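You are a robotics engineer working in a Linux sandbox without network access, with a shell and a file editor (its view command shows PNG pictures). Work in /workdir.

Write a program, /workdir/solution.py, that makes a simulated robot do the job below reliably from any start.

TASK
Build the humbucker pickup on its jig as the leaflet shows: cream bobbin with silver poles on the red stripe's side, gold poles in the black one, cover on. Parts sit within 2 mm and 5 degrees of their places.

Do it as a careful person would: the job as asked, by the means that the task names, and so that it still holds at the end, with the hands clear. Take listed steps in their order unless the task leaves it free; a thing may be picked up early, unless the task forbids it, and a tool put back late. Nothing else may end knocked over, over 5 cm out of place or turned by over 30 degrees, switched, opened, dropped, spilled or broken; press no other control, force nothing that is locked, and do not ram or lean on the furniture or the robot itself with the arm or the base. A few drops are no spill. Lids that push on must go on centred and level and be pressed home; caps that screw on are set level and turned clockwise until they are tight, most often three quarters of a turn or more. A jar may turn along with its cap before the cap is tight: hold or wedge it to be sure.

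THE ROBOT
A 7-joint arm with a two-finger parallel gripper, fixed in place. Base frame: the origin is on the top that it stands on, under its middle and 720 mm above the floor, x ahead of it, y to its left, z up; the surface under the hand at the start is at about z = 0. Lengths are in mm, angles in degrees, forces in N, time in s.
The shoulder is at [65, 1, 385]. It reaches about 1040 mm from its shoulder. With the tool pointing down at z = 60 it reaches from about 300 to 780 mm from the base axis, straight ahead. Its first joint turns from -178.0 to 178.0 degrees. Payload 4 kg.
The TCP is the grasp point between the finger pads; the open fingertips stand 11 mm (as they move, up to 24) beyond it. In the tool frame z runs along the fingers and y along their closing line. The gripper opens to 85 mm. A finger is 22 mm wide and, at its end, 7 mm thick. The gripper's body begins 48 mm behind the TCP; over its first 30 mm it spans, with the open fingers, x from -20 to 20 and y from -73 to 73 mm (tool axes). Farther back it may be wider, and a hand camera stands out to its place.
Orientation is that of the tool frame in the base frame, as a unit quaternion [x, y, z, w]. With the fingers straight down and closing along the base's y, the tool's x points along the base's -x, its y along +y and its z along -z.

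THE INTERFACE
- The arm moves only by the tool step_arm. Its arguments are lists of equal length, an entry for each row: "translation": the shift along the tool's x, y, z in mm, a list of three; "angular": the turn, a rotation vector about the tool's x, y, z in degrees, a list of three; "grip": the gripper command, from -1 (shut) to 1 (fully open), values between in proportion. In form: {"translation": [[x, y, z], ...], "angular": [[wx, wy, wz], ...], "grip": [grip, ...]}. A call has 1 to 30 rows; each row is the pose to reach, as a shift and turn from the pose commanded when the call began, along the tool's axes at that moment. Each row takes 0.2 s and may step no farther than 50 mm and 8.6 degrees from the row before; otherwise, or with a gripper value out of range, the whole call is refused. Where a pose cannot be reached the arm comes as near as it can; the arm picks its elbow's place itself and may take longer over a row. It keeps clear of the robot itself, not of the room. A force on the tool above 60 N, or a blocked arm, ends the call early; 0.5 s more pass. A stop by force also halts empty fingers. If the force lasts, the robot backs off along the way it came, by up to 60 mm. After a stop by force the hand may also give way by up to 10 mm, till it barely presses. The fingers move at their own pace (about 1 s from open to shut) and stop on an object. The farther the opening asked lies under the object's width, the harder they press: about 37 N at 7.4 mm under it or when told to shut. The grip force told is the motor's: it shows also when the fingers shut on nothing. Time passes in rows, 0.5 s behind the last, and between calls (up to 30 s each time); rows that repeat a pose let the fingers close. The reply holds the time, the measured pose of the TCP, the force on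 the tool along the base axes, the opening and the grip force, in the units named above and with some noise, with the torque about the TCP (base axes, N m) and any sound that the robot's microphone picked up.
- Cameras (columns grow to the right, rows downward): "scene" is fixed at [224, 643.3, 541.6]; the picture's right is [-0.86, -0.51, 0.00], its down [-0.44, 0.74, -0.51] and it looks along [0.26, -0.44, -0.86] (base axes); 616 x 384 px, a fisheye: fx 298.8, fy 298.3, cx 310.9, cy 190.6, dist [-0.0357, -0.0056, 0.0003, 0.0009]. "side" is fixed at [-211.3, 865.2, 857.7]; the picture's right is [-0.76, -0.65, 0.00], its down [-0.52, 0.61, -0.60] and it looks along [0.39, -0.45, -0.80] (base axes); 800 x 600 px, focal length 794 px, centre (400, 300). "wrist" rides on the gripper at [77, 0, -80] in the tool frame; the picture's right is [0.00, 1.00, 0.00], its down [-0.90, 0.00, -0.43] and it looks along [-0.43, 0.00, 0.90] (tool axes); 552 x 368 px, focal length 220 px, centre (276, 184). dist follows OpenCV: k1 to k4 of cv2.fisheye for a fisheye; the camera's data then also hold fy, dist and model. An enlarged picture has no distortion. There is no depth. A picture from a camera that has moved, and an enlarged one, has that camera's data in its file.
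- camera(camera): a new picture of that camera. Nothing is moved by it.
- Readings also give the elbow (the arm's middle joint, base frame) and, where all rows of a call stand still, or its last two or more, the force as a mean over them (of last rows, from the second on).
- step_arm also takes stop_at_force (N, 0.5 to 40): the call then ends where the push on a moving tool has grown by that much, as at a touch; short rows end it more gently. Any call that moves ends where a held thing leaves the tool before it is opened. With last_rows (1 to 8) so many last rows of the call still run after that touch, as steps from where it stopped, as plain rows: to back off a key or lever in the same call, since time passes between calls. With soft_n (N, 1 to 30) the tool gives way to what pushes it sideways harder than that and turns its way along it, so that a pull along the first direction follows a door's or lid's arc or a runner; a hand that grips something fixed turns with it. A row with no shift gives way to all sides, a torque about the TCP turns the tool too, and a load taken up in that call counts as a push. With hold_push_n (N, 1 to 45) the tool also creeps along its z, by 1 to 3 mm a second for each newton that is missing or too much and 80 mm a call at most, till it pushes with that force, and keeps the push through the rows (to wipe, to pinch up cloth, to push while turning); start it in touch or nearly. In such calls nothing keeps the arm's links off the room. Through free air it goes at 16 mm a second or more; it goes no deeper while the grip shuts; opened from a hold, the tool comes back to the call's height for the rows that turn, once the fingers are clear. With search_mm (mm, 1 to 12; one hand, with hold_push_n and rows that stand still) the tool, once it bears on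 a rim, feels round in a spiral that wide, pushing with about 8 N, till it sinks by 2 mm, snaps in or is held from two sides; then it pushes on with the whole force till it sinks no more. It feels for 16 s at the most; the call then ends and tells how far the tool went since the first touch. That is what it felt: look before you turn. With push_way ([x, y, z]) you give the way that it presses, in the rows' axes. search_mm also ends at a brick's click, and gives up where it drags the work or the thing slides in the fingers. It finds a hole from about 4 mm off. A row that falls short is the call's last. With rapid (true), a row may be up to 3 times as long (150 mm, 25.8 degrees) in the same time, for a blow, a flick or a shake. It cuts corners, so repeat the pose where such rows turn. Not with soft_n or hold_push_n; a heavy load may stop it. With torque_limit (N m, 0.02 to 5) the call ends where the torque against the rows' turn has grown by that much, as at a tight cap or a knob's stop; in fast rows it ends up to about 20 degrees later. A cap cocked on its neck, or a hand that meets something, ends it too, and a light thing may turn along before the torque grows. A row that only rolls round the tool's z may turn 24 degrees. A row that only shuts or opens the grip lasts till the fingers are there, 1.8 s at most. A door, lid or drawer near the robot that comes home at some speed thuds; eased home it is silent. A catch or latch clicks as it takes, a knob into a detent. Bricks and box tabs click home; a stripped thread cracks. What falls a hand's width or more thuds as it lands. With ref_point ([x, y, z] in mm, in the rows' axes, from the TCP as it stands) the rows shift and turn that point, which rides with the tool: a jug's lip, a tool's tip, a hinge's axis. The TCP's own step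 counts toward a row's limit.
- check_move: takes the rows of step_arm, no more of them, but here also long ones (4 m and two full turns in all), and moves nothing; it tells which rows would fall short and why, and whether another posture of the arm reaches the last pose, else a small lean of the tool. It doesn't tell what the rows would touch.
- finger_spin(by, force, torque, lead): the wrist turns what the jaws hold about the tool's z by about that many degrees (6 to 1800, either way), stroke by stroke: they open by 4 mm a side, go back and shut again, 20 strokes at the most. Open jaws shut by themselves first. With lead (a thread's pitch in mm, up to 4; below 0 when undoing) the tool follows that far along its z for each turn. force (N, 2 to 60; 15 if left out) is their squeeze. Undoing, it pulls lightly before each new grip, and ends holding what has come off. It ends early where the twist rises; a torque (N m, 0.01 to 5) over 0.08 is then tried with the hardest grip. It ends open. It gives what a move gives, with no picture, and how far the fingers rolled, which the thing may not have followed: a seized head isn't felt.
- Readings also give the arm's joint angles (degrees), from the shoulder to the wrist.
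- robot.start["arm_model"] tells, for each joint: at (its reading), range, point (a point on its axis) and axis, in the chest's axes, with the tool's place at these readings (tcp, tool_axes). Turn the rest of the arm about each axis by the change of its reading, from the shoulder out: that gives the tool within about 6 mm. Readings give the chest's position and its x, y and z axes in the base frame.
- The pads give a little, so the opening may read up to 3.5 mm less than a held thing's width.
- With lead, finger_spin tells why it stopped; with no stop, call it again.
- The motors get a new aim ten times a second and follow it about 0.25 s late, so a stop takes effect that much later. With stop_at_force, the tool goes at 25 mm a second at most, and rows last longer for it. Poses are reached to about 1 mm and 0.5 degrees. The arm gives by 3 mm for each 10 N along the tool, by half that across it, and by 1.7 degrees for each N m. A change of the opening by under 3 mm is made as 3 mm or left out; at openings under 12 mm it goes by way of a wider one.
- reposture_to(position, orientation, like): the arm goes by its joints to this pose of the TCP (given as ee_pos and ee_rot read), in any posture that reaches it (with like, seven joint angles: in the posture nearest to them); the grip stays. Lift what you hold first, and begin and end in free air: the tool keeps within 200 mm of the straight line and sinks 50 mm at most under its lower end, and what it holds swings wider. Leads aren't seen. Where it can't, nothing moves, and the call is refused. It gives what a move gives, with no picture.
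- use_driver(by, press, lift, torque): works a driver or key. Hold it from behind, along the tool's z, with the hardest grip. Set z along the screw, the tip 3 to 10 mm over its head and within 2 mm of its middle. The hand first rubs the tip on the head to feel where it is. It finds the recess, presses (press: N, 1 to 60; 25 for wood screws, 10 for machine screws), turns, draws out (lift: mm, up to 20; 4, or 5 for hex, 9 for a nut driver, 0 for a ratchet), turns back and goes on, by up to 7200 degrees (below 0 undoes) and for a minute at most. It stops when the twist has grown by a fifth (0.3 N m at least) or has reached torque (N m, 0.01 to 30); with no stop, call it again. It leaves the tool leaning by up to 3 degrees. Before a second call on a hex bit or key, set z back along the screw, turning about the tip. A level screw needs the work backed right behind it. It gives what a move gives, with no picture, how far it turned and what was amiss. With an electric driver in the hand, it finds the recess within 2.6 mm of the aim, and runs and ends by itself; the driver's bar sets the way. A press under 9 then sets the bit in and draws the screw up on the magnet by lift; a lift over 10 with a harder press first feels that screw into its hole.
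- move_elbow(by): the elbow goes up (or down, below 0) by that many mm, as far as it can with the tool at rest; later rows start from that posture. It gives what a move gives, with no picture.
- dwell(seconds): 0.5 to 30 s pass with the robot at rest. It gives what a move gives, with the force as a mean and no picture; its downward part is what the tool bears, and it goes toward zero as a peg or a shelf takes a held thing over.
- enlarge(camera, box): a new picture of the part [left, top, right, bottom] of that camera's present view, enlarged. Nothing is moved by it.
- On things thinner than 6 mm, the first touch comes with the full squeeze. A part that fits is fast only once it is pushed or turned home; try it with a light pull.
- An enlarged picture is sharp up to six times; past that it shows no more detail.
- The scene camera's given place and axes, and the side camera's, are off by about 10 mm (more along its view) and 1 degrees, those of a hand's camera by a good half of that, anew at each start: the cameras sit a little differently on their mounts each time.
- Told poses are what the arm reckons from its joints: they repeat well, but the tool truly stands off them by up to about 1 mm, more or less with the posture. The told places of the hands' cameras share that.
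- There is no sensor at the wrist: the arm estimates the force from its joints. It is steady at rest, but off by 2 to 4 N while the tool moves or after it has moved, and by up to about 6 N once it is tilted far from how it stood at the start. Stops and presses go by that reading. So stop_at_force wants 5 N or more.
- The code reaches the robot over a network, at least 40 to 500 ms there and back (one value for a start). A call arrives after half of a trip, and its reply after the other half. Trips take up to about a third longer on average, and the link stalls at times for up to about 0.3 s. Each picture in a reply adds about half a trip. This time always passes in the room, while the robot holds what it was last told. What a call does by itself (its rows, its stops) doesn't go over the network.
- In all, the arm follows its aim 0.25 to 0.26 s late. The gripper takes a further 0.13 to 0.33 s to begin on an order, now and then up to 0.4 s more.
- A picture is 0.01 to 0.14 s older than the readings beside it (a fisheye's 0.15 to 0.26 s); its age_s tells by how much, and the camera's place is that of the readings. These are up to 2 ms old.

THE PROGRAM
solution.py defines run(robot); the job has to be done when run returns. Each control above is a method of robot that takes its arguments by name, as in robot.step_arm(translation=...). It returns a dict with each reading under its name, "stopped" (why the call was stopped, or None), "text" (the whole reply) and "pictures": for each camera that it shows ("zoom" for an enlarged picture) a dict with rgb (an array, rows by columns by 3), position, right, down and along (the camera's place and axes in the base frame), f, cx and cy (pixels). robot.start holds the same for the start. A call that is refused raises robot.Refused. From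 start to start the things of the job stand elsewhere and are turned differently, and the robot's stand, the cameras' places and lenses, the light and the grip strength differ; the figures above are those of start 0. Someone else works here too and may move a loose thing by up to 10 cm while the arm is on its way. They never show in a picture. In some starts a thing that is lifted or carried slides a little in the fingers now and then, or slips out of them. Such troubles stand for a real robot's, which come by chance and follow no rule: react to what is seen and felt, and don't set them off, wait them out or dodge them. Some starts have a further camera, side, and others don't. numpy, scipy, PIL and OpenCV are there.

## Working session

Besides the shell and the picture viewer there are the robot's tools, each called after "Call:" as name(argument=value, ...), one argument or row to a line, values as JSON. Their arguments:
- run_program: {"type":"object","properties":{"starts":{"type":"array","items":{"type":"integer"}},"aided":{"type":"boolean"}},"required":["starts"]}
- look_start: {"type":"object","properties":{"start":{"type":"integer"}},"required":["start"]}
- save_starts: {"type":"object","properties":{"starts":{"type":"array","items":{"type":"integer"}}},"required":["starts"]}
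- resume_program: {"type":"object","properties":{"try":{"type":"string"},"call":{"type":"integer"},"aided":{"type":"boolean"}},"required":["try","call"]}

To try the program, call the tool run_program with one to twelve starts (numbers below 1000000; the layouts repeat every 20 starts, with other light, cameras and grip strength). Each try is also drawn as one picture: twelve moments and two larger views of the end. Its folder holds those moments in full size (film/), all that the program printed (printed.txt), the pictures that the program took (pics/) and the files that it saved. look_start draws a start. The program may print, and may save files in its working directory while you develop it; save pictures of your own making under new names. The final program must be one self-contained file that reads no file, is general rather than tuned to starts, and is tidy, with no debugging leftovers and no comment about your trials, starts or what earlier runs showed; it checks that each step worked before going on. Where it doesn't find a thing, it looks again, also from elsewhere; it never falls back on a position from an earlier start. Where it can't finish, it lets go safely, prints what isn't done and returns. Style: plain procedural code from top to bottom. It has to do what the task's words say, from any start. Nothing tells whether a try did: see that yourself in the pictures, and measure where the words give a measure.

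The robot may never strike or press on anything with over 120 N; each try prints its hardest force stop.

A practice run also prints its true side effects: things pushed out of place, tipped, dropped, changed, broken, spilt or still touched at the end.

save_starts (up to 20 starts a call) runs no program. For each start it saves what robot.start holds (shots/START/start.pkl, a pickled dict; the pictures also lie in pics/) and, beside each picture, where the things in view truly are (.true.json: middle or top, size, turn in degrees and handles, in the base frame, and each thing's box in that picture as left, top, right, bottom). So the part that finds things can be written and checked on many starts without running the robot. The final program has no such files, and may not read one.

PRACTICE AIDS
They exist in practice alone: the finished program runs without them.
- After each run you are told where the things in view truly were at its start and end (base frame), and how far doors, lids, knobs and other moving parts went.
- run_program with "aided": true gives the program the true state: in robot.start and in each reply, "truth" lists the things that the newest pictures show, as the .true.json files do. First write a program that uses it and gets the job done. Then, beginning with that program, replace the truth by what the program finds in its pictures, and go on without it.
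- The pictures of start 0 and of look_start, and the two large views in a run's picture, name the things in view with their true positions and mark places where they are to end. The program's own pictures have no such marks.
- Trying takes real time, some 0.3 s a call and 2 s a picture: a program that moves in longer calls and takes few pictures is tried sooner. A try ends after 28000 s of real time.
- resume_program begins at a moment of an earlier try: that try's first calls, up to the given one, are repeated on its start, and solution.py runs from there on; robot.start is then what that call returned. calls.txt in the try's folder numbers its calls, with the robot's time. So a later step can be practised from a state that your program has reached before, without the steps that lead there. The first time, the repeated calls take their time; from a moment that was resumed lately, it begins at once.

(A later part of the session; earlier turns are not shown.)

Call:
run_program(
  starts=[1,2,3,4,5,6,8,10,12,15,18,19],
  aided=true,
)

```text
start 1: the program ran to its end; ended at 601 s after 324 calls; force stops 0; side effects: none; picture: runs/013_start1/film.png
truly, at the start (base frame, mm): brass baseplate middle [541.0, 371.0, 25.0], turned 45.0 degrees; wound cream bobbin middle [562.0, 467.0, 16.0], turned 133.0 degrees; wound black bobbin middle [443.0, 433.0, 16.0], turned 166.0 degrees; silver pole piece middle [337.0, 8.0, 10.0], turned -150.0 degrees; silver pole piece middle [314.0, 78.0, 10.0], turned 106.0 degrees; silver pole piece middle [434.0, 233.0, 19.0], turned -113.0 degrees; silver pole piece middle [541.0, 255.0, 10.0], turned -24.0 degrees; gold pole piece middle [160.0, 189.0, 19.0], turned 27.0 degrees; gold pole piece middle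 [300.0, 230.0, 19.0], turned -81.0 degrees; gold pole piece middle [322.0, 134.0, 23.0], turned 45.0 degrees; gold pole piece middle [421.0, 198.0, 19.0], turned 179.0 degrees; black pickup cover middle [233.0, 279.0, 17.0], turned 65.0 degrees; pickup jig middle [389.0, 290.0, 24.0], turned 45.0 degrees; pickup parts board middle [382.0, 297.0, 9.0], turned 45.0 degrees; pickup leaflet middle [171.0, 457.0, 133.0], turned 50.0 degrees
truly, at the end (base frame, mm): brass baseplate middle [390.0, 290.0, 36.0], turned 45.0 degrees; wound cream bobbin middle [398.0, 282.0, 39.0], turned 45.0 degrees; wound black bobbin middle [382.0, 298.0, 39.0], turned -135.0 degrees; silver pole piece middle [405.0, 289.0, 42.0], turned -120.0 degrees; silver pole piece middle [418.0, 302.0, 42.0], turned -162.0 degrees; silver pole piece middle [378.0, 262.0, 42.0], turned -177.0 degrees; silver pole piece middle [391.0, 275.0, 42.0], turned 4.0 degrees; gold pole piece middle [375.0, 291.0, 42.0], turned 7.0 degrees; gold pole piece middle [362.0, 277.0, 42.0], turned -90.0 degrees; gold pole piece middle [389.0, 304.0, 42.0], turned 61.0 degrees; gold pole piece middle [402.0, 318.0, 42.0], turned -168.0 degrees; black pickup cover middle [389.0, 290.0, 41.0], turned 45.0 degrees; pickup jig middle [389.0, 290.0, 24.0], turned 45.0 degrees; pickup parts board middle [382.0, 297.0, 9.0], turned 45.0 degrees; pickup leaflet middle [171.0, 457.0, 133.0], turned 50.0 degrees; blue flannel middle [581.0, 693.0, 17.0], its own corners [[550.0, 621.0, 1.0], [652.0, 661.0, 2.0], [633.0, 778.0, 7.0], [472.0, 689.0, 3.0]], 30% lying open
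The pickup is built.

start 2: the program ran to its end; ended at 525 s after 346 calls; force stops 0; side effects: none; picture: runs/013_start2/film.png
truly, at the start (base frame, mm): brass baseplate middle [18.0, -272.0, 25.0], turned 135.0 degrees; wound cream bobbin middle [-28.0, -318.0, 16.0], turned 135.0 degrees; wound black bobbin middle [-126.0, -337.0, 16.0], turned 176.0 degrees; silver pole piece middle [353.0, -496.0, 10.0], turned -163.0 degrees; silver pole piece middle [162.0, -545.0, 19.0], turned 158.0 degrees; silver pole piece middle [250.0, -428.0, 10.0], turned 48.0 degrees; silver pole piece middle [136.0, -314.0, 10.0], turned 113.0 degrees; gold pole piece middle [187.0, -535.0, 19.0], turned -150.0 degrees; gold pole piece middle [308.0, -494.0, 10.0], turned -146.0 degrees; gold pole piece middle [255.0, -491.0, 23.0], turned 135.0 degrees; gold pole piece middle [209.0, -441.0, 19.0], turned -95.0 degrees; black pickup cover middle [218.0, -619.0, 17.0], turned -31.0 degrees
truly, at the end (base frame, mm): brass baseplate middle [99.0, -421.0, 36.0], turned 135.0 degrees; wound cream bobbin middle [107.0, -413.0, 39.0], turned 136.0 degrees; wound black bobbin middle [92.0, -428.0, 39.0], turned -45.0 degrees; silver pole piece middle [100.0, -407.0, 42.0], turned 174.0 degrees; silver pole piece middle [127.0, -433.0, 42.0], turned -123.0 degrees; silver pole piece middle [114.0, -420.0, 42.0], turned 30.0 degrees; silver pole piece middle [87.0, -393.0, 42.0], turned 88.0 degrees; gold pole piece middle [85.0, -422.0, 42.0], turned -150.0 degrees; gold pole piece middle [99.0, -435.0, 42.0], turned -60.0 degrees; gold pole piece middle [112.0, -448.0, 42.0], turned 121.0 degrees; gold pole piece middle [72.0, -408.0, 42.0],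 turned -88.0 degrees; black pickup cover middle [99.0, -421.0, 41.0], turned -45.0 degrees; pickup jig middle [99.0, -421.0, 24.0], turned 135.0 degrees; pickup parts board middle [92.0, -431.0, 9.0], turned 135.0 degrees; pickup leaflet middle [-54.0, -637.0, 133.0], turned 137.0 degrees; blue flannel middle [-305.0, -233.0, 17.0], its own corners [[-232.0, -264.0, 1.0], [-272.0, -161.0, 2.0], [-389.0, -181.0, 7.0], [-300.0, -342.0, 3.0]], 30% lying open
The pickup is built.

start 3: the program ran to its end; ended at 123 s after 242 calls; force stops 0; side effects: none; picture: runs/013_start3/film.png
truly, at the start (base frame, mm): brass baseplate middle [80.0, 255.0, 25.0], turned -90.0 degrees; wound cream bobbin middle [165.0, 226.0, 16.0], turned 31.0 degrees; wound black bobbin middle [225.0, 487.0, 16.0], turned 93.0 degrees; silver pole piece middle [67.0, 649.0, 23.0], turned -90.0 degrees; silver pole piece middle [138.0, 645.0, 19.0], turned 169.0 degrees; silver pole piece middle [117.0, 515.0, 19.0], turned 119.0 degrees; silver pole piece middle [60.0, 408.0, 19.0], turned -40.0 degrees; gold pole piece middle [156.0, 529.0, 19.0], turned 75.0 degrees; gold pole piece middle [67.0, 613.0, 23.0], turned -90.0 degrees; gold pole piece middle [58.0, 499.0, 19.0], turned -61.0 degrees; gold pole piece middle [-16.0, 328.0, 10.0], turned -81.0 degrees; black pickup cover middle [195.0, 595.0, 17.0], turned -90.0 degrees
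truly, at the end (base frame, mm): brass baseplate middle [80.0, 255.0, 25.0], turned -90.0 degrees; wound cream bobbin middle [165.0, 226.0, 16.0], turned 31.0 degrees; wound black bobbin middle [225.0, 487.0, 16.0], turned 93.0 degrees; silver pole piece middle [67.0, 649.0, 23.0], turned -90.0 degrees; silver pole piece middle [138.0, 645.0, 19.0], turned 169.0 degrees; silver pole piece middle [117.0, 515.0, 19.0], turned 119.0 degrees; silver pole piece middle [60.0, 408.0, 19.0], turned -40.0 degrees; gold pole piece middle [156.0, 529.0, 19.0], turned 75.0 degrees; gold pole piece middle [67.0, 613.0, 23.0], turned -90.0 degrees; gold pole piece middle [58.0, 499.0, 19.0], turned -61.0 degrees; gold pole piece middle [-16.0, 328.0, 10.0], turned -81.0 degrees; black pickup cover middle [195.0, 595.0, 17.0], turned -90.0 degrees; pickup leaflet middle [376.0, 362.0, 133.0], turned -93.0 degrees; pickup jig middle [130.0, 420.0, 24.0], turned -90.0 degrees
Stopped: the jig was not found. Not fitted: baseplate, cream bobbin, black bobbin, silver pole, silver pole, silver pole, silver pole, gold pole, gold pole, gold pole, gold pole, cover.

start 4: the program ran to its end; ended at 586 s after 337 calls; force stops 0; side effects: none; picture: runs/013_start4/film.png
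truly, at the start (base frame, mm): brass baseplate middle [272.0, 159.0, 25.0], turned -135.0 degrees; wound cream bobbin middle [359.0, 122.0, 16.0], turned -77.0 degrees; wound black bobbin middle [339.0, 16.0, 16.0], turned -19.0 degrees; silver pole piece middle [501.0, 469.0, 10.0], turned 49.0 degrees; silver pole piece middle [546.0, 392.0, 23.0], turned -135.0 degrees; silver pole piece middle [394.0, 346.0, 10.0], turned 66.0 degrees; silver pole piece middle [445.0, 396.0, 10.0], turned -126.0 degrees; gold pole piece middle [653.0, 354.0, 19.0], turned 8.0 degrees; gold pole piece middle [666.0, 375.0, 10.0], turned 31.0 degrees; gold pole piece middle [301.0, 236.0, 19.0], turned -142.0 degrees; gold pole piece middle [350.0, 308.0, 10.0], turned -114.0 degrees; black pickup cover middle [561.0, 301.0, 17.0], turned -3.0 degrees; pickup leaflet middle [632.0, 90.0, 133.0], turned -132.0 degrees; blue flannel middle [233.0, -163.0, 17.0], its own corners [[264.0, -91.0, 1.0], [161.0, -131.0, 2.0], [181.0, -247.0, 7.0], [342.0, -159.0, 3.0]], 30% lying open; pickup jig middle [424.0, 240.0, 24.0], turned -135.0 degrees; pickup parts board middle [431.0, 233.0, 9.0], turned -135.0 degrees
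truly, at the end (base frame, mm): brass baseplate middle [424.0, 240.0, 36.0], turned -135.0 degrees; wound cream bobbin middle [416.0, 248.0, 39.0], turned 45.0 degrees; wound black bobbin middle [432.0, 232.0, 39.0], turned 45.0 degrees; silver pole piece middle [409.0, 242.0, 42.0], turned -32.0 degrees; silver pole piece middle [436.0, 269.0, 42.0], turned -45.0 degrees; silver pole piece middle [396.0, 228.0, 42.0], turned -33.0 degrees; silver pole piece middle [422.0, 255.0, 42.0], turned 153.0 degrees; gold pole piece middle [452.0, 252.0, 42.0], turned 2.0 degrees; gold pole piece middle [425.0, 226.0, 42.0], turned 30.0 degrees; gold pole piece middle [411.0, 212.0, 42.0], turned -146.0 degrees; gold pole piece middle [438.0, 239.0, 42.0], turned -122.0 degrees; black pickup cover middle [423.0, 240.0, 41.0], turned 45.0 degrees; pickup jig middle [424.0, 241.0, 24.0], turned -135.0 degrees; pickup parts board middle [431.0, 233.0, 9.0], turned -135.0 degrees; pickup leaflet middle [632.0, 90.0, 133.0], turned -132.0 degrees
The pickup is built.

start 5: the program ran to its end; ended at 650 s after 437 calls; force stops 0; side effects: none; picture: runs/013_start5/film.png
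truly, at the start (base frame, mm): brass baseplate middle [130.0, 305.0, 25.0], turned -90.0 degrees; wound cream bobbin middle [206.0, 245.0, 16.0], turned -98.0 degrees; wound black bobbin middle [303.0, 353.0, 11.0], turned -86.0 degrees; silver pole piece middle [22.0, 703.0, 10.0], turned -174.0 degrees; silver pole piece middle [241.0, 722.0, 19.0], turned -139.0 degrees; silver pole piece middle [186.0, 603.0, 19.0], turned -26.0 degrees; silver pole piece middle [114.0, 427.0, 19.0], turned -41.0 degrees; gold pole piece middle [199.0, 687.0, 19.0], turned 35.0 degrees; gold pole piece middle [64.0, 667.0, 5.0], turned 87.0 degrees; gold pole piece middle [65.0, 595.0, 5.0], turned 91.0 degrees; gold pole piece middle [94.0, 491.0, 19.0], turned 43.0 degrees; black pickup cover middle [271.0, 610.0, 17.0], turned -84.0 degrees; pickup jig middle [180.0, 470.0, 24.0], turned -90.0 degrees; pickup parts board middle [190.0, 470.0, 9.0], turned -90.0 degrees
truly, at the end (base frame, mm): brass baseplate middle [180.0, 470.0, 36.0], turned -90.0 degrees; wound cream bobbin middle [169.0, 470.0, 39.0], turned -90.0 degrees; wound black bobbin middle [191.0, 470.0, 39.0], turned -90.0 degrees; silver pole piece middle [169.0, 499.0, 42.0], turned -106.0 degrees; silver pole piece middle [169.0, 441.0, 42.0], turned -131.0 degrees; silver pole piece middle [170.0, 461.0, 42.0], turned -21.0 degrees; silver pole piece middle [170.0, 480.0, 42.0], turned -49.0 degrees; gold pole piece middle [191.0, 499.0, 42.0], turned 43.0 degrees; gold pole piece middle [191.0, 442.0, 42.0], turned 135.0 degrees; gold pole piece middle [191.0, 461.0, 42.0], turned -105.0 degrees; gold pole piece middle [191.0, 480.0, 42.0], turned 25.0 degrees; black pickup cover middle [180.0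, 470.0, 41.0], turned -90.0 degrees; pickup jig middle [180.0, 470.0, 24.0], turned -90.0 degrees; pickup parts board middle [190.0, 470.0, 9.0], turned -90.0 degrees; pickup leaflet middle [450.0, 491.0, 133.0], turned -92.0 degrees
Trying again: the gold pole is not seen at its seat.
The pickup is built.

start 6: the program ran to its end; ended at 618 s after 375 calls; force stops 0; side effects: none; picture: runs/013_start6/film.png
truly, at the start (base frame, mm): brass baseplate middle [305.0, -130.0, 25.0], turned 180.0 degrees; wound cream bobbin middle [305.0, -195.0, 16.0], turned 180.0 degrees; wound black bobbin middle [308.0, -275.0, 16.0], turned -33.0 degrees; silver pole piece middle [699.0, -117.0, 23.0], turned 180.0 degrees; silver pole piece middle [704.0, -241.0, 19.0], turned 41.0 degrees; silver pole piece middle [524.0, -96.0, 19.0], turned 83.0 degrees; silver pole piece middle [576.0, -185.0, 19.0], turned -67.0 degrees; gold pole piece middle [725.0, -269.0, 19.0], turned -90.0 degrees; gold pole piece middle [640.0, -96.0, 19.0], turned 49.0 degrees; gold pole piece middle [405.0, -99.0, 19.0], turned -76.0 degrees; gold pole piece middle [556.0, -109.0, 19.0], turned -14.0 degrees; black pickup cover middle [616.0, -295.0, 16.0], turned -171.0 degrees; pickup leaflet middle [470.0, -440.0, 133.0], turned 180.0 degrees; blue flannel middle [49.0, -330.0, 17.0], its own corners [[122.0, -300.0, 1.0], [22.0, -256.0, 2.0], [-47.0, -353.0, 7.0], [129.0, -404.0, 3.0]], 30% lying open; pickup jig middle [470.0, -180.0, 24.0], turned 180.0 degrees; pickup parts board middle [470.0, -190.0, 9.0], turned 180.0 degrees
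truly, at the end (base frame, mm): brass baseplate middle [470.0, -180.0, 36.0], turned 180.0 degrees; wound cream bobbin middle [471.0, -168.0, 39.0], turned 180.0 degrees; wound black bobbin middle [471.0, -191.0, 39.0], turned 0.0 degrees; silver pole piece middle [480.0, -168.0, 42.0], turned 165.0 degrees; silver pole piece middle [499.0, -168.0, 42.0], turned 137.0 degrees; silver pole piece middle [442.0, -168.0, 42.0], turned 78.0 degrees; silver pole piece middle [461.0, -169.0, 42.0], turned -78.0 degrees; gold pole piece middle [442.0, -191.0, 42.0], turned -90.0 degrees; gold pole piece middle [480.0, -190.0, 42.0], turned 63.0 degrees; gold pole piece middle [499.0, -190.0, 42.0], turned -95.0 degrees; gold pole piece middle [461.0, -190.0, 42.0], turned -26.0 degrees; black pickup cover middle [470.0, -179.0, 41.0], turned 180.0 degrees; pickup jig middle [470.0, -180.0, 24.0], turned 180.0 degrees; pickup parts board middle [470.0, -190.0, 9.0], turned 180.0 degrees; pickup leaflet middle [470.0, -440.0, 133.0], turned 180.0 degrees
Trying again: the cream bobbin is not in the fingers.
The pickup is built.

start 8: the program ran to its end; ended at 562 s after 359 calls; force stops 0; side effects: none; picture: runs/013_start8/film.png
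truly, at the start (base frame, mm): brass baseplate middle [308.0, 53.0, 25.0], turned -135.0 degrees; wound cream bobbin middle [354.0, 7.0, 16.0], turned -135.0 degrees; wound black bobbin middle [424.0, -67.0, 14.0], turned -104.0 degrees; silver pole piece middle [540.0, 383.0, 10.0], turned 155.0 degrees; silver pole piece middle [681.0, 265.0, 19.0], turned 81.0 degrees; silver pole piece middle [477.0, 302.0, 10.0], turned 29.0 degrees; silver pole piece middle [276.0, 112.0, 10.0], turned 116.0 degrees; gold pole piece middle [537.0, 189.0, 19.0], turned -58.0 degrees; gold pole piece middle [600.0, 262.0, 19.0], turned -22.0 degrees; gold pole piece middle [412.0, 202.0, 19.0], turned -52.0 degrees; gold pole piece middle [448.0, 268.0, 10.0], turned -160.0 degrees; black pickup cover middle [643.0, 192.0, 17.0], turned 138.0 degrees; pickup jig middle [460.0, 134.0, 24.0], turned -135.0 degrees; pickup parts board middle [467.0, 127.0, 9.0], turned -135.0 degrees
truly, at the end (base frame, mm): brass baseplate middle [460.0, 134.0, 36.0], turned -135.0 degrees; wound cream bobbin middle [453.0, 142.0, 39.0], turned -135.0 degrees; wound black bobbin middle [468.0, 127.0, 39.0], turned -135.0 degrees; silver pole piece middle [432.0, 122.0, 42.0], turned 147.0 degrees; silver pole piece middle [446.0, 135.0, 42.0], turned 92.0 degrees; silver pole piece middle [473.0, 162.0, 42.0], turned 104.0 degrees; silver pole piece middle [459.0, 149.0, 42.0], turned 119.0 degrees; gold pole piece middle [448.0, 106.0, 42.0], turned -62.0 degrees; gold pole piece middle [489.0, 147.0, 42.0], turned 58.0 degrees; gold pole piece middle [462.0, 120.0, 42.0], turned -57.0 degrees; gold pole piece middle [475.0, 133.0, 42.0], turned 177.0 degrees; black pickup cover middle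 [460.0, 135.0, 41.0], turned -135.0 degrees; pickup jig middle [460.0, 134.0, 24.0], turned -135.0 degrees; pickup parts board middle [467.0, 127.0, 9.0], turned -135.0 degrees; pickup leaflet middle [655.0, -55.0, 133.0], turned -134.0 degrees; blue flannel middle [268.0, -269.0, 17.0], its own corners [[299.0, -197.0, 1.0], [196.0, -237.0, 2.0], [216.0, -354.0, 7.0], [377.0, -265.0, 3.0]], 30% lying open
Trying again: a move was stopped: stopped in row 6: the held thing left the tool; the commanded pose is now the measured one.
The pickup is built.

start 10: the program ran to its end; ended at 508 s after 331 calls; force stops 0; side effects: none; picture: runs/013_start10/film.png
truly, at the start (base frame, mm): brass baseplate middle [255.0, -130.0, 25.0], turned 180.0 degrees; wound cream bobbin middle [255.0, -195.0, 16.0], turned 180.0 degrees; wound black bobbin middle [255.0, -255.0, 16.0], turned 180.0 degrees; silver pole piece middle [654.0, -30.0, 10.0], turned -16.0 degrees; silver pole piece middle [689.0, -266.0, 10.0], turned 177.0 degrees; silver pole piece middle [477.0, -79.0, 10.0], turned -98.0 degrees; silver pole piece middle [559.0, -93.0, 19.0], turned -113.0 degrees; gold pole piece middle [649.0, -159.0, 23.0], turned 180.0 degrees; gold pole piece middle [602.0, -202.0, 19.0], turned 168.0 degrees; gold pole piece middle [380.0, -80.0, 10.0], turned -151.0 degrees; gold pole piece middle [341.0, -54.0, 10.0], turned 93.0 degrees; black pickup cover middle [618.0, -285.0, 17.0], turned 36.0 degrees; pickup jig middle [420.0, -180.0, 24.0], turned 180.0 degrees; pickup parts board middle [420.0, -190.0, 9.0], turned 180.0 degrees; pickup leaflet middle [380.0, -457.0, 133.0], turned -177.0 degrees
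truly, at the end (base frame, mm): brass baseplate middle [420.0, -181.0, 36.0], turned 180.0 degrees; wound cream bobbin middle [420.0, -170.0, 39.0], turned -180.0 degrees; wound black bobbin middle [420.0, -192.0, 39.0], turned -180.0 degrees; silver pole piece middle [449.0, -169.0, 42.0], turned 58.0 degrees; silver pole piece middle [392.0, -170.0, 42.0], turned 174.0 degrees; silver pole piece middle [411.0, -170.0, 42.0], turned -103.0 degrees; silver pole piece middle [430.0, -169.0, 42.0], turned -138.0 degrees; gold pole piece middle [392.0, -192.0, 42.0], turned 166.0 degrees; gold pole piece middle [449.0, -192.0, 42.0], turned 165.0 degrees; gold pole piece middle [411.0, -192.0, 42.0], turned -163.0 degrees; gold pole piece middle [430.0, -192.0, 42.0], turned 73.0 degrees; black pickup cover middle [420.0, -180.0, 41.0], turned 0.0 degrees; pickup jig middle [420.0, -180.0, 24.0], turned 180.0 degrees; pickup parts board middle [420.0, -190.0, 9.0], turned 180.0 degrees; pickup leaflet middle [380.0, -457.0, 133.0], turned -177.0 degrees; blue flannel middle [-1.0, -330.0, 17.0], its own corners [[72.0, -300.0, 1.0], [-28.0, -256.0, 2.0], [-97.0, -353.0, 7.0], [79.0, -404.0, 3.0]], 30% lying open
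The pickup is built.

start 12: the program ran to its end; ended at 715 s after 358 calls; force stops 0; side effects: none; picture: runs/013_start12/film.png
truly, at the start (base frame, mm): brass baseplate middle [272.0, 159.0, 25.0], turned -135.0 degrees; wound cream bobbin middle [318.0, 113.0, 16.0], turned -135.0 degrees; wound black bobbin middle [339.0, 41.0, 16.0], turned -105.0 degrees; silver pole piece middle [542.0, 447.0, 23.0], turned -135.0 degrees; silver pole piece middle [547.0, 325.0, 19.0], turned -159.0 degrees; silver pole piece middle [256.0, 297.0, 10.0], turned 60.0 degrees; silver pole piece middle [366.0, 282.0, 19.0], turned -92.0 degrees; gold pole piece middle [686.0, 310.0, 5.0], turned -141.0 degrees; gold pole piece middle [516.0, 422.0, 23.0], turned -135.0 degrees; gold pole piece middle [271.0, 241.0, 10.0], turned -20.0 degrees; gold pole piece middle [413.0, 371.0, 10.0], turned -129.0 degrees; black pickup cover middle [584.0, 263.0, 17.0], turned -155.0 degrees; pickup leaflet middle [589.0, 26.0, 133.0], turned -131.0 degrees; blue flannel middle [233.0, -163.0, 17.0], its own corners [[264.0, -91.0, 1.0], [161.0, -131.0, 2.0], [181.0, -247.0, 7.0], [342.0, -159.0, 3.0]], 30% lying open; pickup jig middle [424.0, 240.0, 24.0], turned -135.0 degrees; pickup parts board middle [431.0, 233.0, 9.0], turned -135.0 degrees
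truly, at the end (base frame, mm): brass baseplate middle [424.0, 241.0, 36.0], turned -135.0 degrees; wound cream bobbin middle [417.0, 249.0, 39.0], turned -135.0 degrees; wound black bobbin middle [432.0, 233.0, 39.0], turned -135.0 degrees; silver pole piece middle [410.0, 242.0, 42.0], turned -150.0 degrees; silver pole piece middle [437.0, 269.0, 42.0], turned -61.0 degrees; silver pole piece middle [396.0, 229.0, 42.0], turned 44.0 degrees; silver pole piece middle [423.0, 256.0, 42.0], turned -89.0 degrees; gold pole piece middle [412.0, 213.0, 42.0], turned 30.0 degrees; gold pole piece middle [439.0, 240.0, 42.0], turned -150.0 degrees; gold pole piece middle [452.0, 253.0, 42.0], turned -25.0 degrees; gold pole piece middle [425.0, 226.0, 42.0], turned -155.0 degrees; black pickup cover middle [424.0, 240.0, 41.0], turned -135.0 degrees; pickup jig middle [424.0, 241.0, 24.0], turned -135.0 degrees; pickup parts board middle [431.0, 233.0, 9.0], turned -135.0 degrees; pickup leaflet middle [589.0, 26.0, 133.0], turned -131.0 degrees; blue flannel middle [233.0, -163.0, 17.0], its own corners [[264.0, -91.0, 1.0], [161.0, -131.0, 2.0], [181.0, -247.0, 7.0], [342.0, -159.0, 3.0]], 30% lying open
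The pickup is built.

start 15: the program ran to its end; ended at 1118 s after 741 calls; force stops 0; side effects: none; picture: runs/013_start15/film.png
truly, at the start (base frame, mm): brass baseplate middle [18.0, -272.0, 25.0], turned 135.0 degrees; wound cream bobbin middle [-127.0, -288.0, 16.0], turned 19.0 degrees; wound black bobbin middle [-76.0, -332.0, 16.0], turned -152.0 degrees; silver pole piece middle [340.0, -490.0, 10.0], turned -90.0 degrees; silver pole piece middle [312.0, -498.0, 9.0], turned -113.0 degrees; silver pole piece middle [122.0, -327.0, 19.0], turned 55.0 degrees; silver pole piece middle [20.0, -338.0, 19.0], turned -103.0 degrees; gold pole piece middle [276.0, -571.0, 23.0], turned 135.0 degrees; gold pole piece middle [244.0, -668.0, 5.0], turned 45.0 degrees; gold pole piece middle [150.0, -247.0, 10.0], turned -10.0 degrees; gold pole piece middle [131.0, -295.0, 10.0], turned 156.0 degrees; black pickup cover middle [76.0, -540.0, 17.0], turned -66.0 degrees; pickup leaflet middle [-100.0, -602.0, 133.0], turned 139.0 degrees; blue flannel middle [-305.0, -233.0, 17.0], its own corners [[-232.0, -264.0, 1.0], [-272.0, -161.0, 2.0], [-389.0, -181.0, 7.0], [-300.0, -342.0, 3.0]], 30% lying open; pickup jig middle [99.0, -424.0, 24.0], turned 135.0 degrees; pickup parts board middle [92.0, -431.0, 9.0], turned 135.0 degrees
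truly, at the end (base frame, mm): brass baseplate middle [100.0, -424.0, 36.0], turned 135.0 degrees; wound cream bobbin middle [107.0, -416.0, 39.0], turned 135.0 degrees; wound black bobbin middle [92.0, -432.0, 39.0], turned -45.0 degrees; silver pole piece middle [101.0, -410.0, 42.0], turned -92.0 degrees; silver pole piece middle [87.0, -397.0, 42.0], turned -152.0 degrees; silver pole piece middle [128.0, -437.0, 42.0], turned 119.0 degrees; silver pole piece middle [114.0, -423.0, 42.0], turned -61.0 degrees; gold pole piece middle [85.0, -426.0, 42.0], turned 65.0 degrees; gold pole piece middle [71.0, -412.0, 42.0], turned 28.0 degrees; gold pole piece middle [98.0, -439.0, 42.0], turned 60.0 degrees; gold pole piece middle [112.0, -452.0, 42.0], turned 152.0 degrees; black pickup cover middle [99.0, -424.0, 41.0], turned -45.0 degrees; pickup jig middle [99.0, -424.0, 24.0], turned 135.0 degrees; pickup parts board middle [92.0, -431.0, 9.0], turned 135.0 degrees; pickup leaflet middle [-100.0, -602.0, 133.0], turned 139.0 degrees; blue flannel middle [-305.0, -233.0, 17.0], its own corners [[-232.0, -264.0, 1.0], [-272.0, -161.0, 2.0], [-389.0, -181.0, 7.0], [-300.0, -342.0, 3.0]], 30% lying open
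Trying again: a move was stopped: stopped in row 13: the held thing left the tool; the commanded pose is now the measured one.
Trying again: the jig is not where it was.
Trying again: the jig is not where it was.
Trying again: the gold pole is not seen at its seat.
Trying again: the jig is not where it was.
Trying again: the jig is not where it was.
Trying again: a move was stopped: stopped in row 6: the held thing left the tool; the commanded pose is now the measured one.
Trying again: the jig is not where it was.
Trying again: a move was stopped: stopped in row 11: the held thing left the tool; the commanded pose is now the measured one.
The pickup is built.

start 18: the program ran to its end; ended at 789 s after 442 calls; force stops 0; side effects: none; picture: runs/013_start18/film.png
truly, at the start (base frame, mm): brass baseplate middle [180.0, 305.0, 25.0], turned -90.0 degrees; wound cream bobbin middle [305.0, 230.0, 16.0], turned -155.0 degrees; wound black bobbin middle [318.0, 320.0, 16.0], turned -3.0 degrees; silver pole piece middle [167.0, 699.0, 23.0], turned -90.0 degrees; silver pole piece middle [244.0, 620.0, 19.0], turned -90.0 degrees; silver pole piece middle [152.0, 430.0, 19.0], turned 60.0 degrees; silver pole piece middle [114.0, 355.0, 10.0], turned 34.0 degrees; gold pole piece middle [209.0, 699.0, 23.0], turned -90.0 degrees; gold pole piece middle [259.0, 591.0, 19.0], turned -128.0 degrees; gold pole piece middle [68.0, 386.0, 10.0], turned -177.0 degrees; gold pole piece middle [129.0, 479.0, 5.0], turned -89.0 degrees; black pickup cover middle [330.0, 585.0, 17.0], turned 2.0 degrees; pickup jig middle [230.0, 470.0, 24.0], turned -90.0 degrees; pickup parts board middle [240.0, 470.0, 9.0], turned -90.0 degrees; pickup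 leaflet middle [490.0, 455.0, 133.0], turned -90.0 degrees
truly, at the end (base frame, mm): brass baseplate middle [230.0, 470.0, 36.0], turned -90.0 degrees; wound cream bobbin middle [219.0, 470.0, 39.0], turned -90.0 degrees; wound black bobbin middle [241.0, 470.0, 39.0], turned 90.0 degrees; silver pole piece middle [219.0, 460.0, 42.0], turned 0.0 degrees; silver pole piece middle [219.0, 480.0, 42.0], turned -90.0 degrees; silver pole piece middle [220.0, 441.0, 42.0], turned 17.0 degrees; silver pole piece middle [219.0, 498.0, 42.0], turned 105.0 degrees; gold pole piece middle [241.0, 480.0, 42.0], turned -105.0 degrees; gold pole piece middle [241.0, 461.0, 42.0], turned -138.0 degrees; gold pole piece middle [68.0, 386.0, 10.0], turned -177.0 degrees; gold pole piece middle [129.0, 479.0, 5.0], turned -89.0 degrees; black pickup cover middle [231.0, 470.0, 41.0], turned 90.0 degrees; pickup jig middle [230.0, 470.0, 24.0], turned -90.0 degrees; pickup parts board middle [240.0, 470.0, 9.0], turned -90.0 degrees; pickup leaflet middle [490.0, 455.0, 133.0], turned -90.0 degrees
Trying again: the cream bobbin is not in the fingers.
Trying again: a move was stopped: stopped in row 5: the held thing left the tool; the commanded pose is now the measured one.
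Trying again: no free way was found.
Trying again: the silver pole does not go in.
The pickup is built.

start 19: the program ran to its end; ended at 851 s after 487 calls; force stops 0; side effects: none; picture: runs/013_start19/film.png
truly, at the start (base frame, mm): brass baseplate middle [53.0, -237.0, 25.0], turned 135.0 degrees; wound cream bobbin middle [7.0, -283.0, 16.0], turned 135.0 degrees; wound black bobbin middle [-93.0, -322.0, 15.0], turned 163.0 degrees; silver pole piece middle [412.0, -440.0, 10.0], turned 151.0 degrees; silver pole piece middle [269.0, -531.0, 19.0], turned 111.0 degrees; silver pole piece middle [234.0, -336.0, 10.0], turned 8.0 degrees; silver pole piece middle [156.0, -267.0, 5.0], turned -41.0 degrees; gold pole piece middle [216.0, -540.0, 19.0], turned 70.0 degrees; gold pole piece middle [278.0, -607.0, 19.0], turned -94.0 degrees; gold pole piece middle [177.0, -238.0, 10.0], turned 96.0 degrees; gold pole piece middle [253.0, -366.0, 10.0], turned 93.0 degrees; black pickup cover middle [30.0, -439.0, 17.0], turned 160.0 degrees; pickup leaflet middle [-76.0, -562.0, 133.0], turned 133.0 degrees; pickup jig middle [134.0, -389.0, 24.0], turned 135.0 degrees; pickup parts board middle [127.0, -396.0, 9.0], turned 135.0 degrees
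truly, at the end (base frame, mm): brass baseplate middle [134.0, -388.0, 36.0], turned 135.0 degrees; wound cream bobbin middle [143.0, -380.0, 39.0], turned 135.0 degrees; wound black bobbin middle [127.0, -395.0, 39.0], turned -45.0 degrees; silver pole piece middle [149.0, -387.0, 42.0], turned 120.0 degrees; silver pole piece middle [163.0, -400.0, 42.0], turned 85.0 degrees; silver pole piece middle [136.0, -373.0, 42.0], turned 91.0 degrees; silver pole piece middle [123.0, -360.0, 42.0], turned -72.0 degrees; gold pole piece middle [133.0, -402.0, 42.0], turned 60.0 degrees; gold pole piece middle [120.0, -389.0, 42.0], turned -119.0 degrees; gold pole piece middle [146.0, -416.0, 42.0], turned 90.0 degrees; gold pole piece middle [107.0, -375.0, 42.0], turned 93.0 degrees; black pickup cover middle [135.0, -388.0, 41.0], turned 135.0 degrees; pickup jig middle [134.0, -388.0, 24.0], turned 135.0 degrees; pickup parts board middle [127.0, -396.0, 9.0], turned 135.0 degrees; pickup leaflet middle [-76.0, -562.0, 133.0], turned 133.0 degrees; blue flannel middle [-269.0, -197.0, 17.0], its own corners [[-197.0, -228.0, 1.0], [-237.0, -126.0, 2.0], [-354.0, -145.0, 7.0], [-265.0, -306.0, 3.0]], 30% lying open
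Trying again: the silver pole is not where it was seen.
Trying again: the fingers met something on their way to the silver pole.
The pickup is built.
```

```bash
cd /workdir && ls && wc -l src/*.py && cat build.sh && ls runs
```

```text
build.sh
data.py
dev_common.py
dev_job.py
dev_survey.py
dev_t.py
ed.py
jd.py
lay.py
lg.sh
lib.py
m1.py
m2.py
m3.py
meas.py
mont.py
mv.py
mv2.py
pics
runs
shots
solution.py
src
start0
t1.py
t10.py
t2.py
t3.py
t4.py
t5.py
t6.py
t7.py
t8.py
t9.py
x1.npy
  109 src/1_geometry.py
  115 src/2_outlines.py
  242 src/3_vision.py
  132 src/4_room.py
  234 src/5_motion.py
  136 src/6_station.py
  227 src/7_parts.py
  132 src/8_planning.py
  319 src/9_job.py
 1646 total
#!/bin/bash
# build.sh [dev files...]: solution.py = src/* + dev files; lib.py = src/* alone
cd /workdir; cat src/*.py | python3 -c "import sys;print(sys.stdin.read().rstrip())" > lib.py; cat lib.py "$@" > solution.py; python3 -c "import solution"
002_start0
003_start0
004_start0
005_start0
006_start0
007_start0
008_start13
008_start19
008_start5
009_start21
009_start22
009_start23
009_start24
009_start26
009_start27
009_start28
009_start29
009_start32
009_start35
009_start37
009_start38
010_start0
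011_start0
011_start13
011_start7
011_start9
012_start7
013_start1
013_start10
013_start12
013_start15
013_start18
013_start19
013_start2
013_start3
013_start4
013_start5
013_start6
013_start8
```

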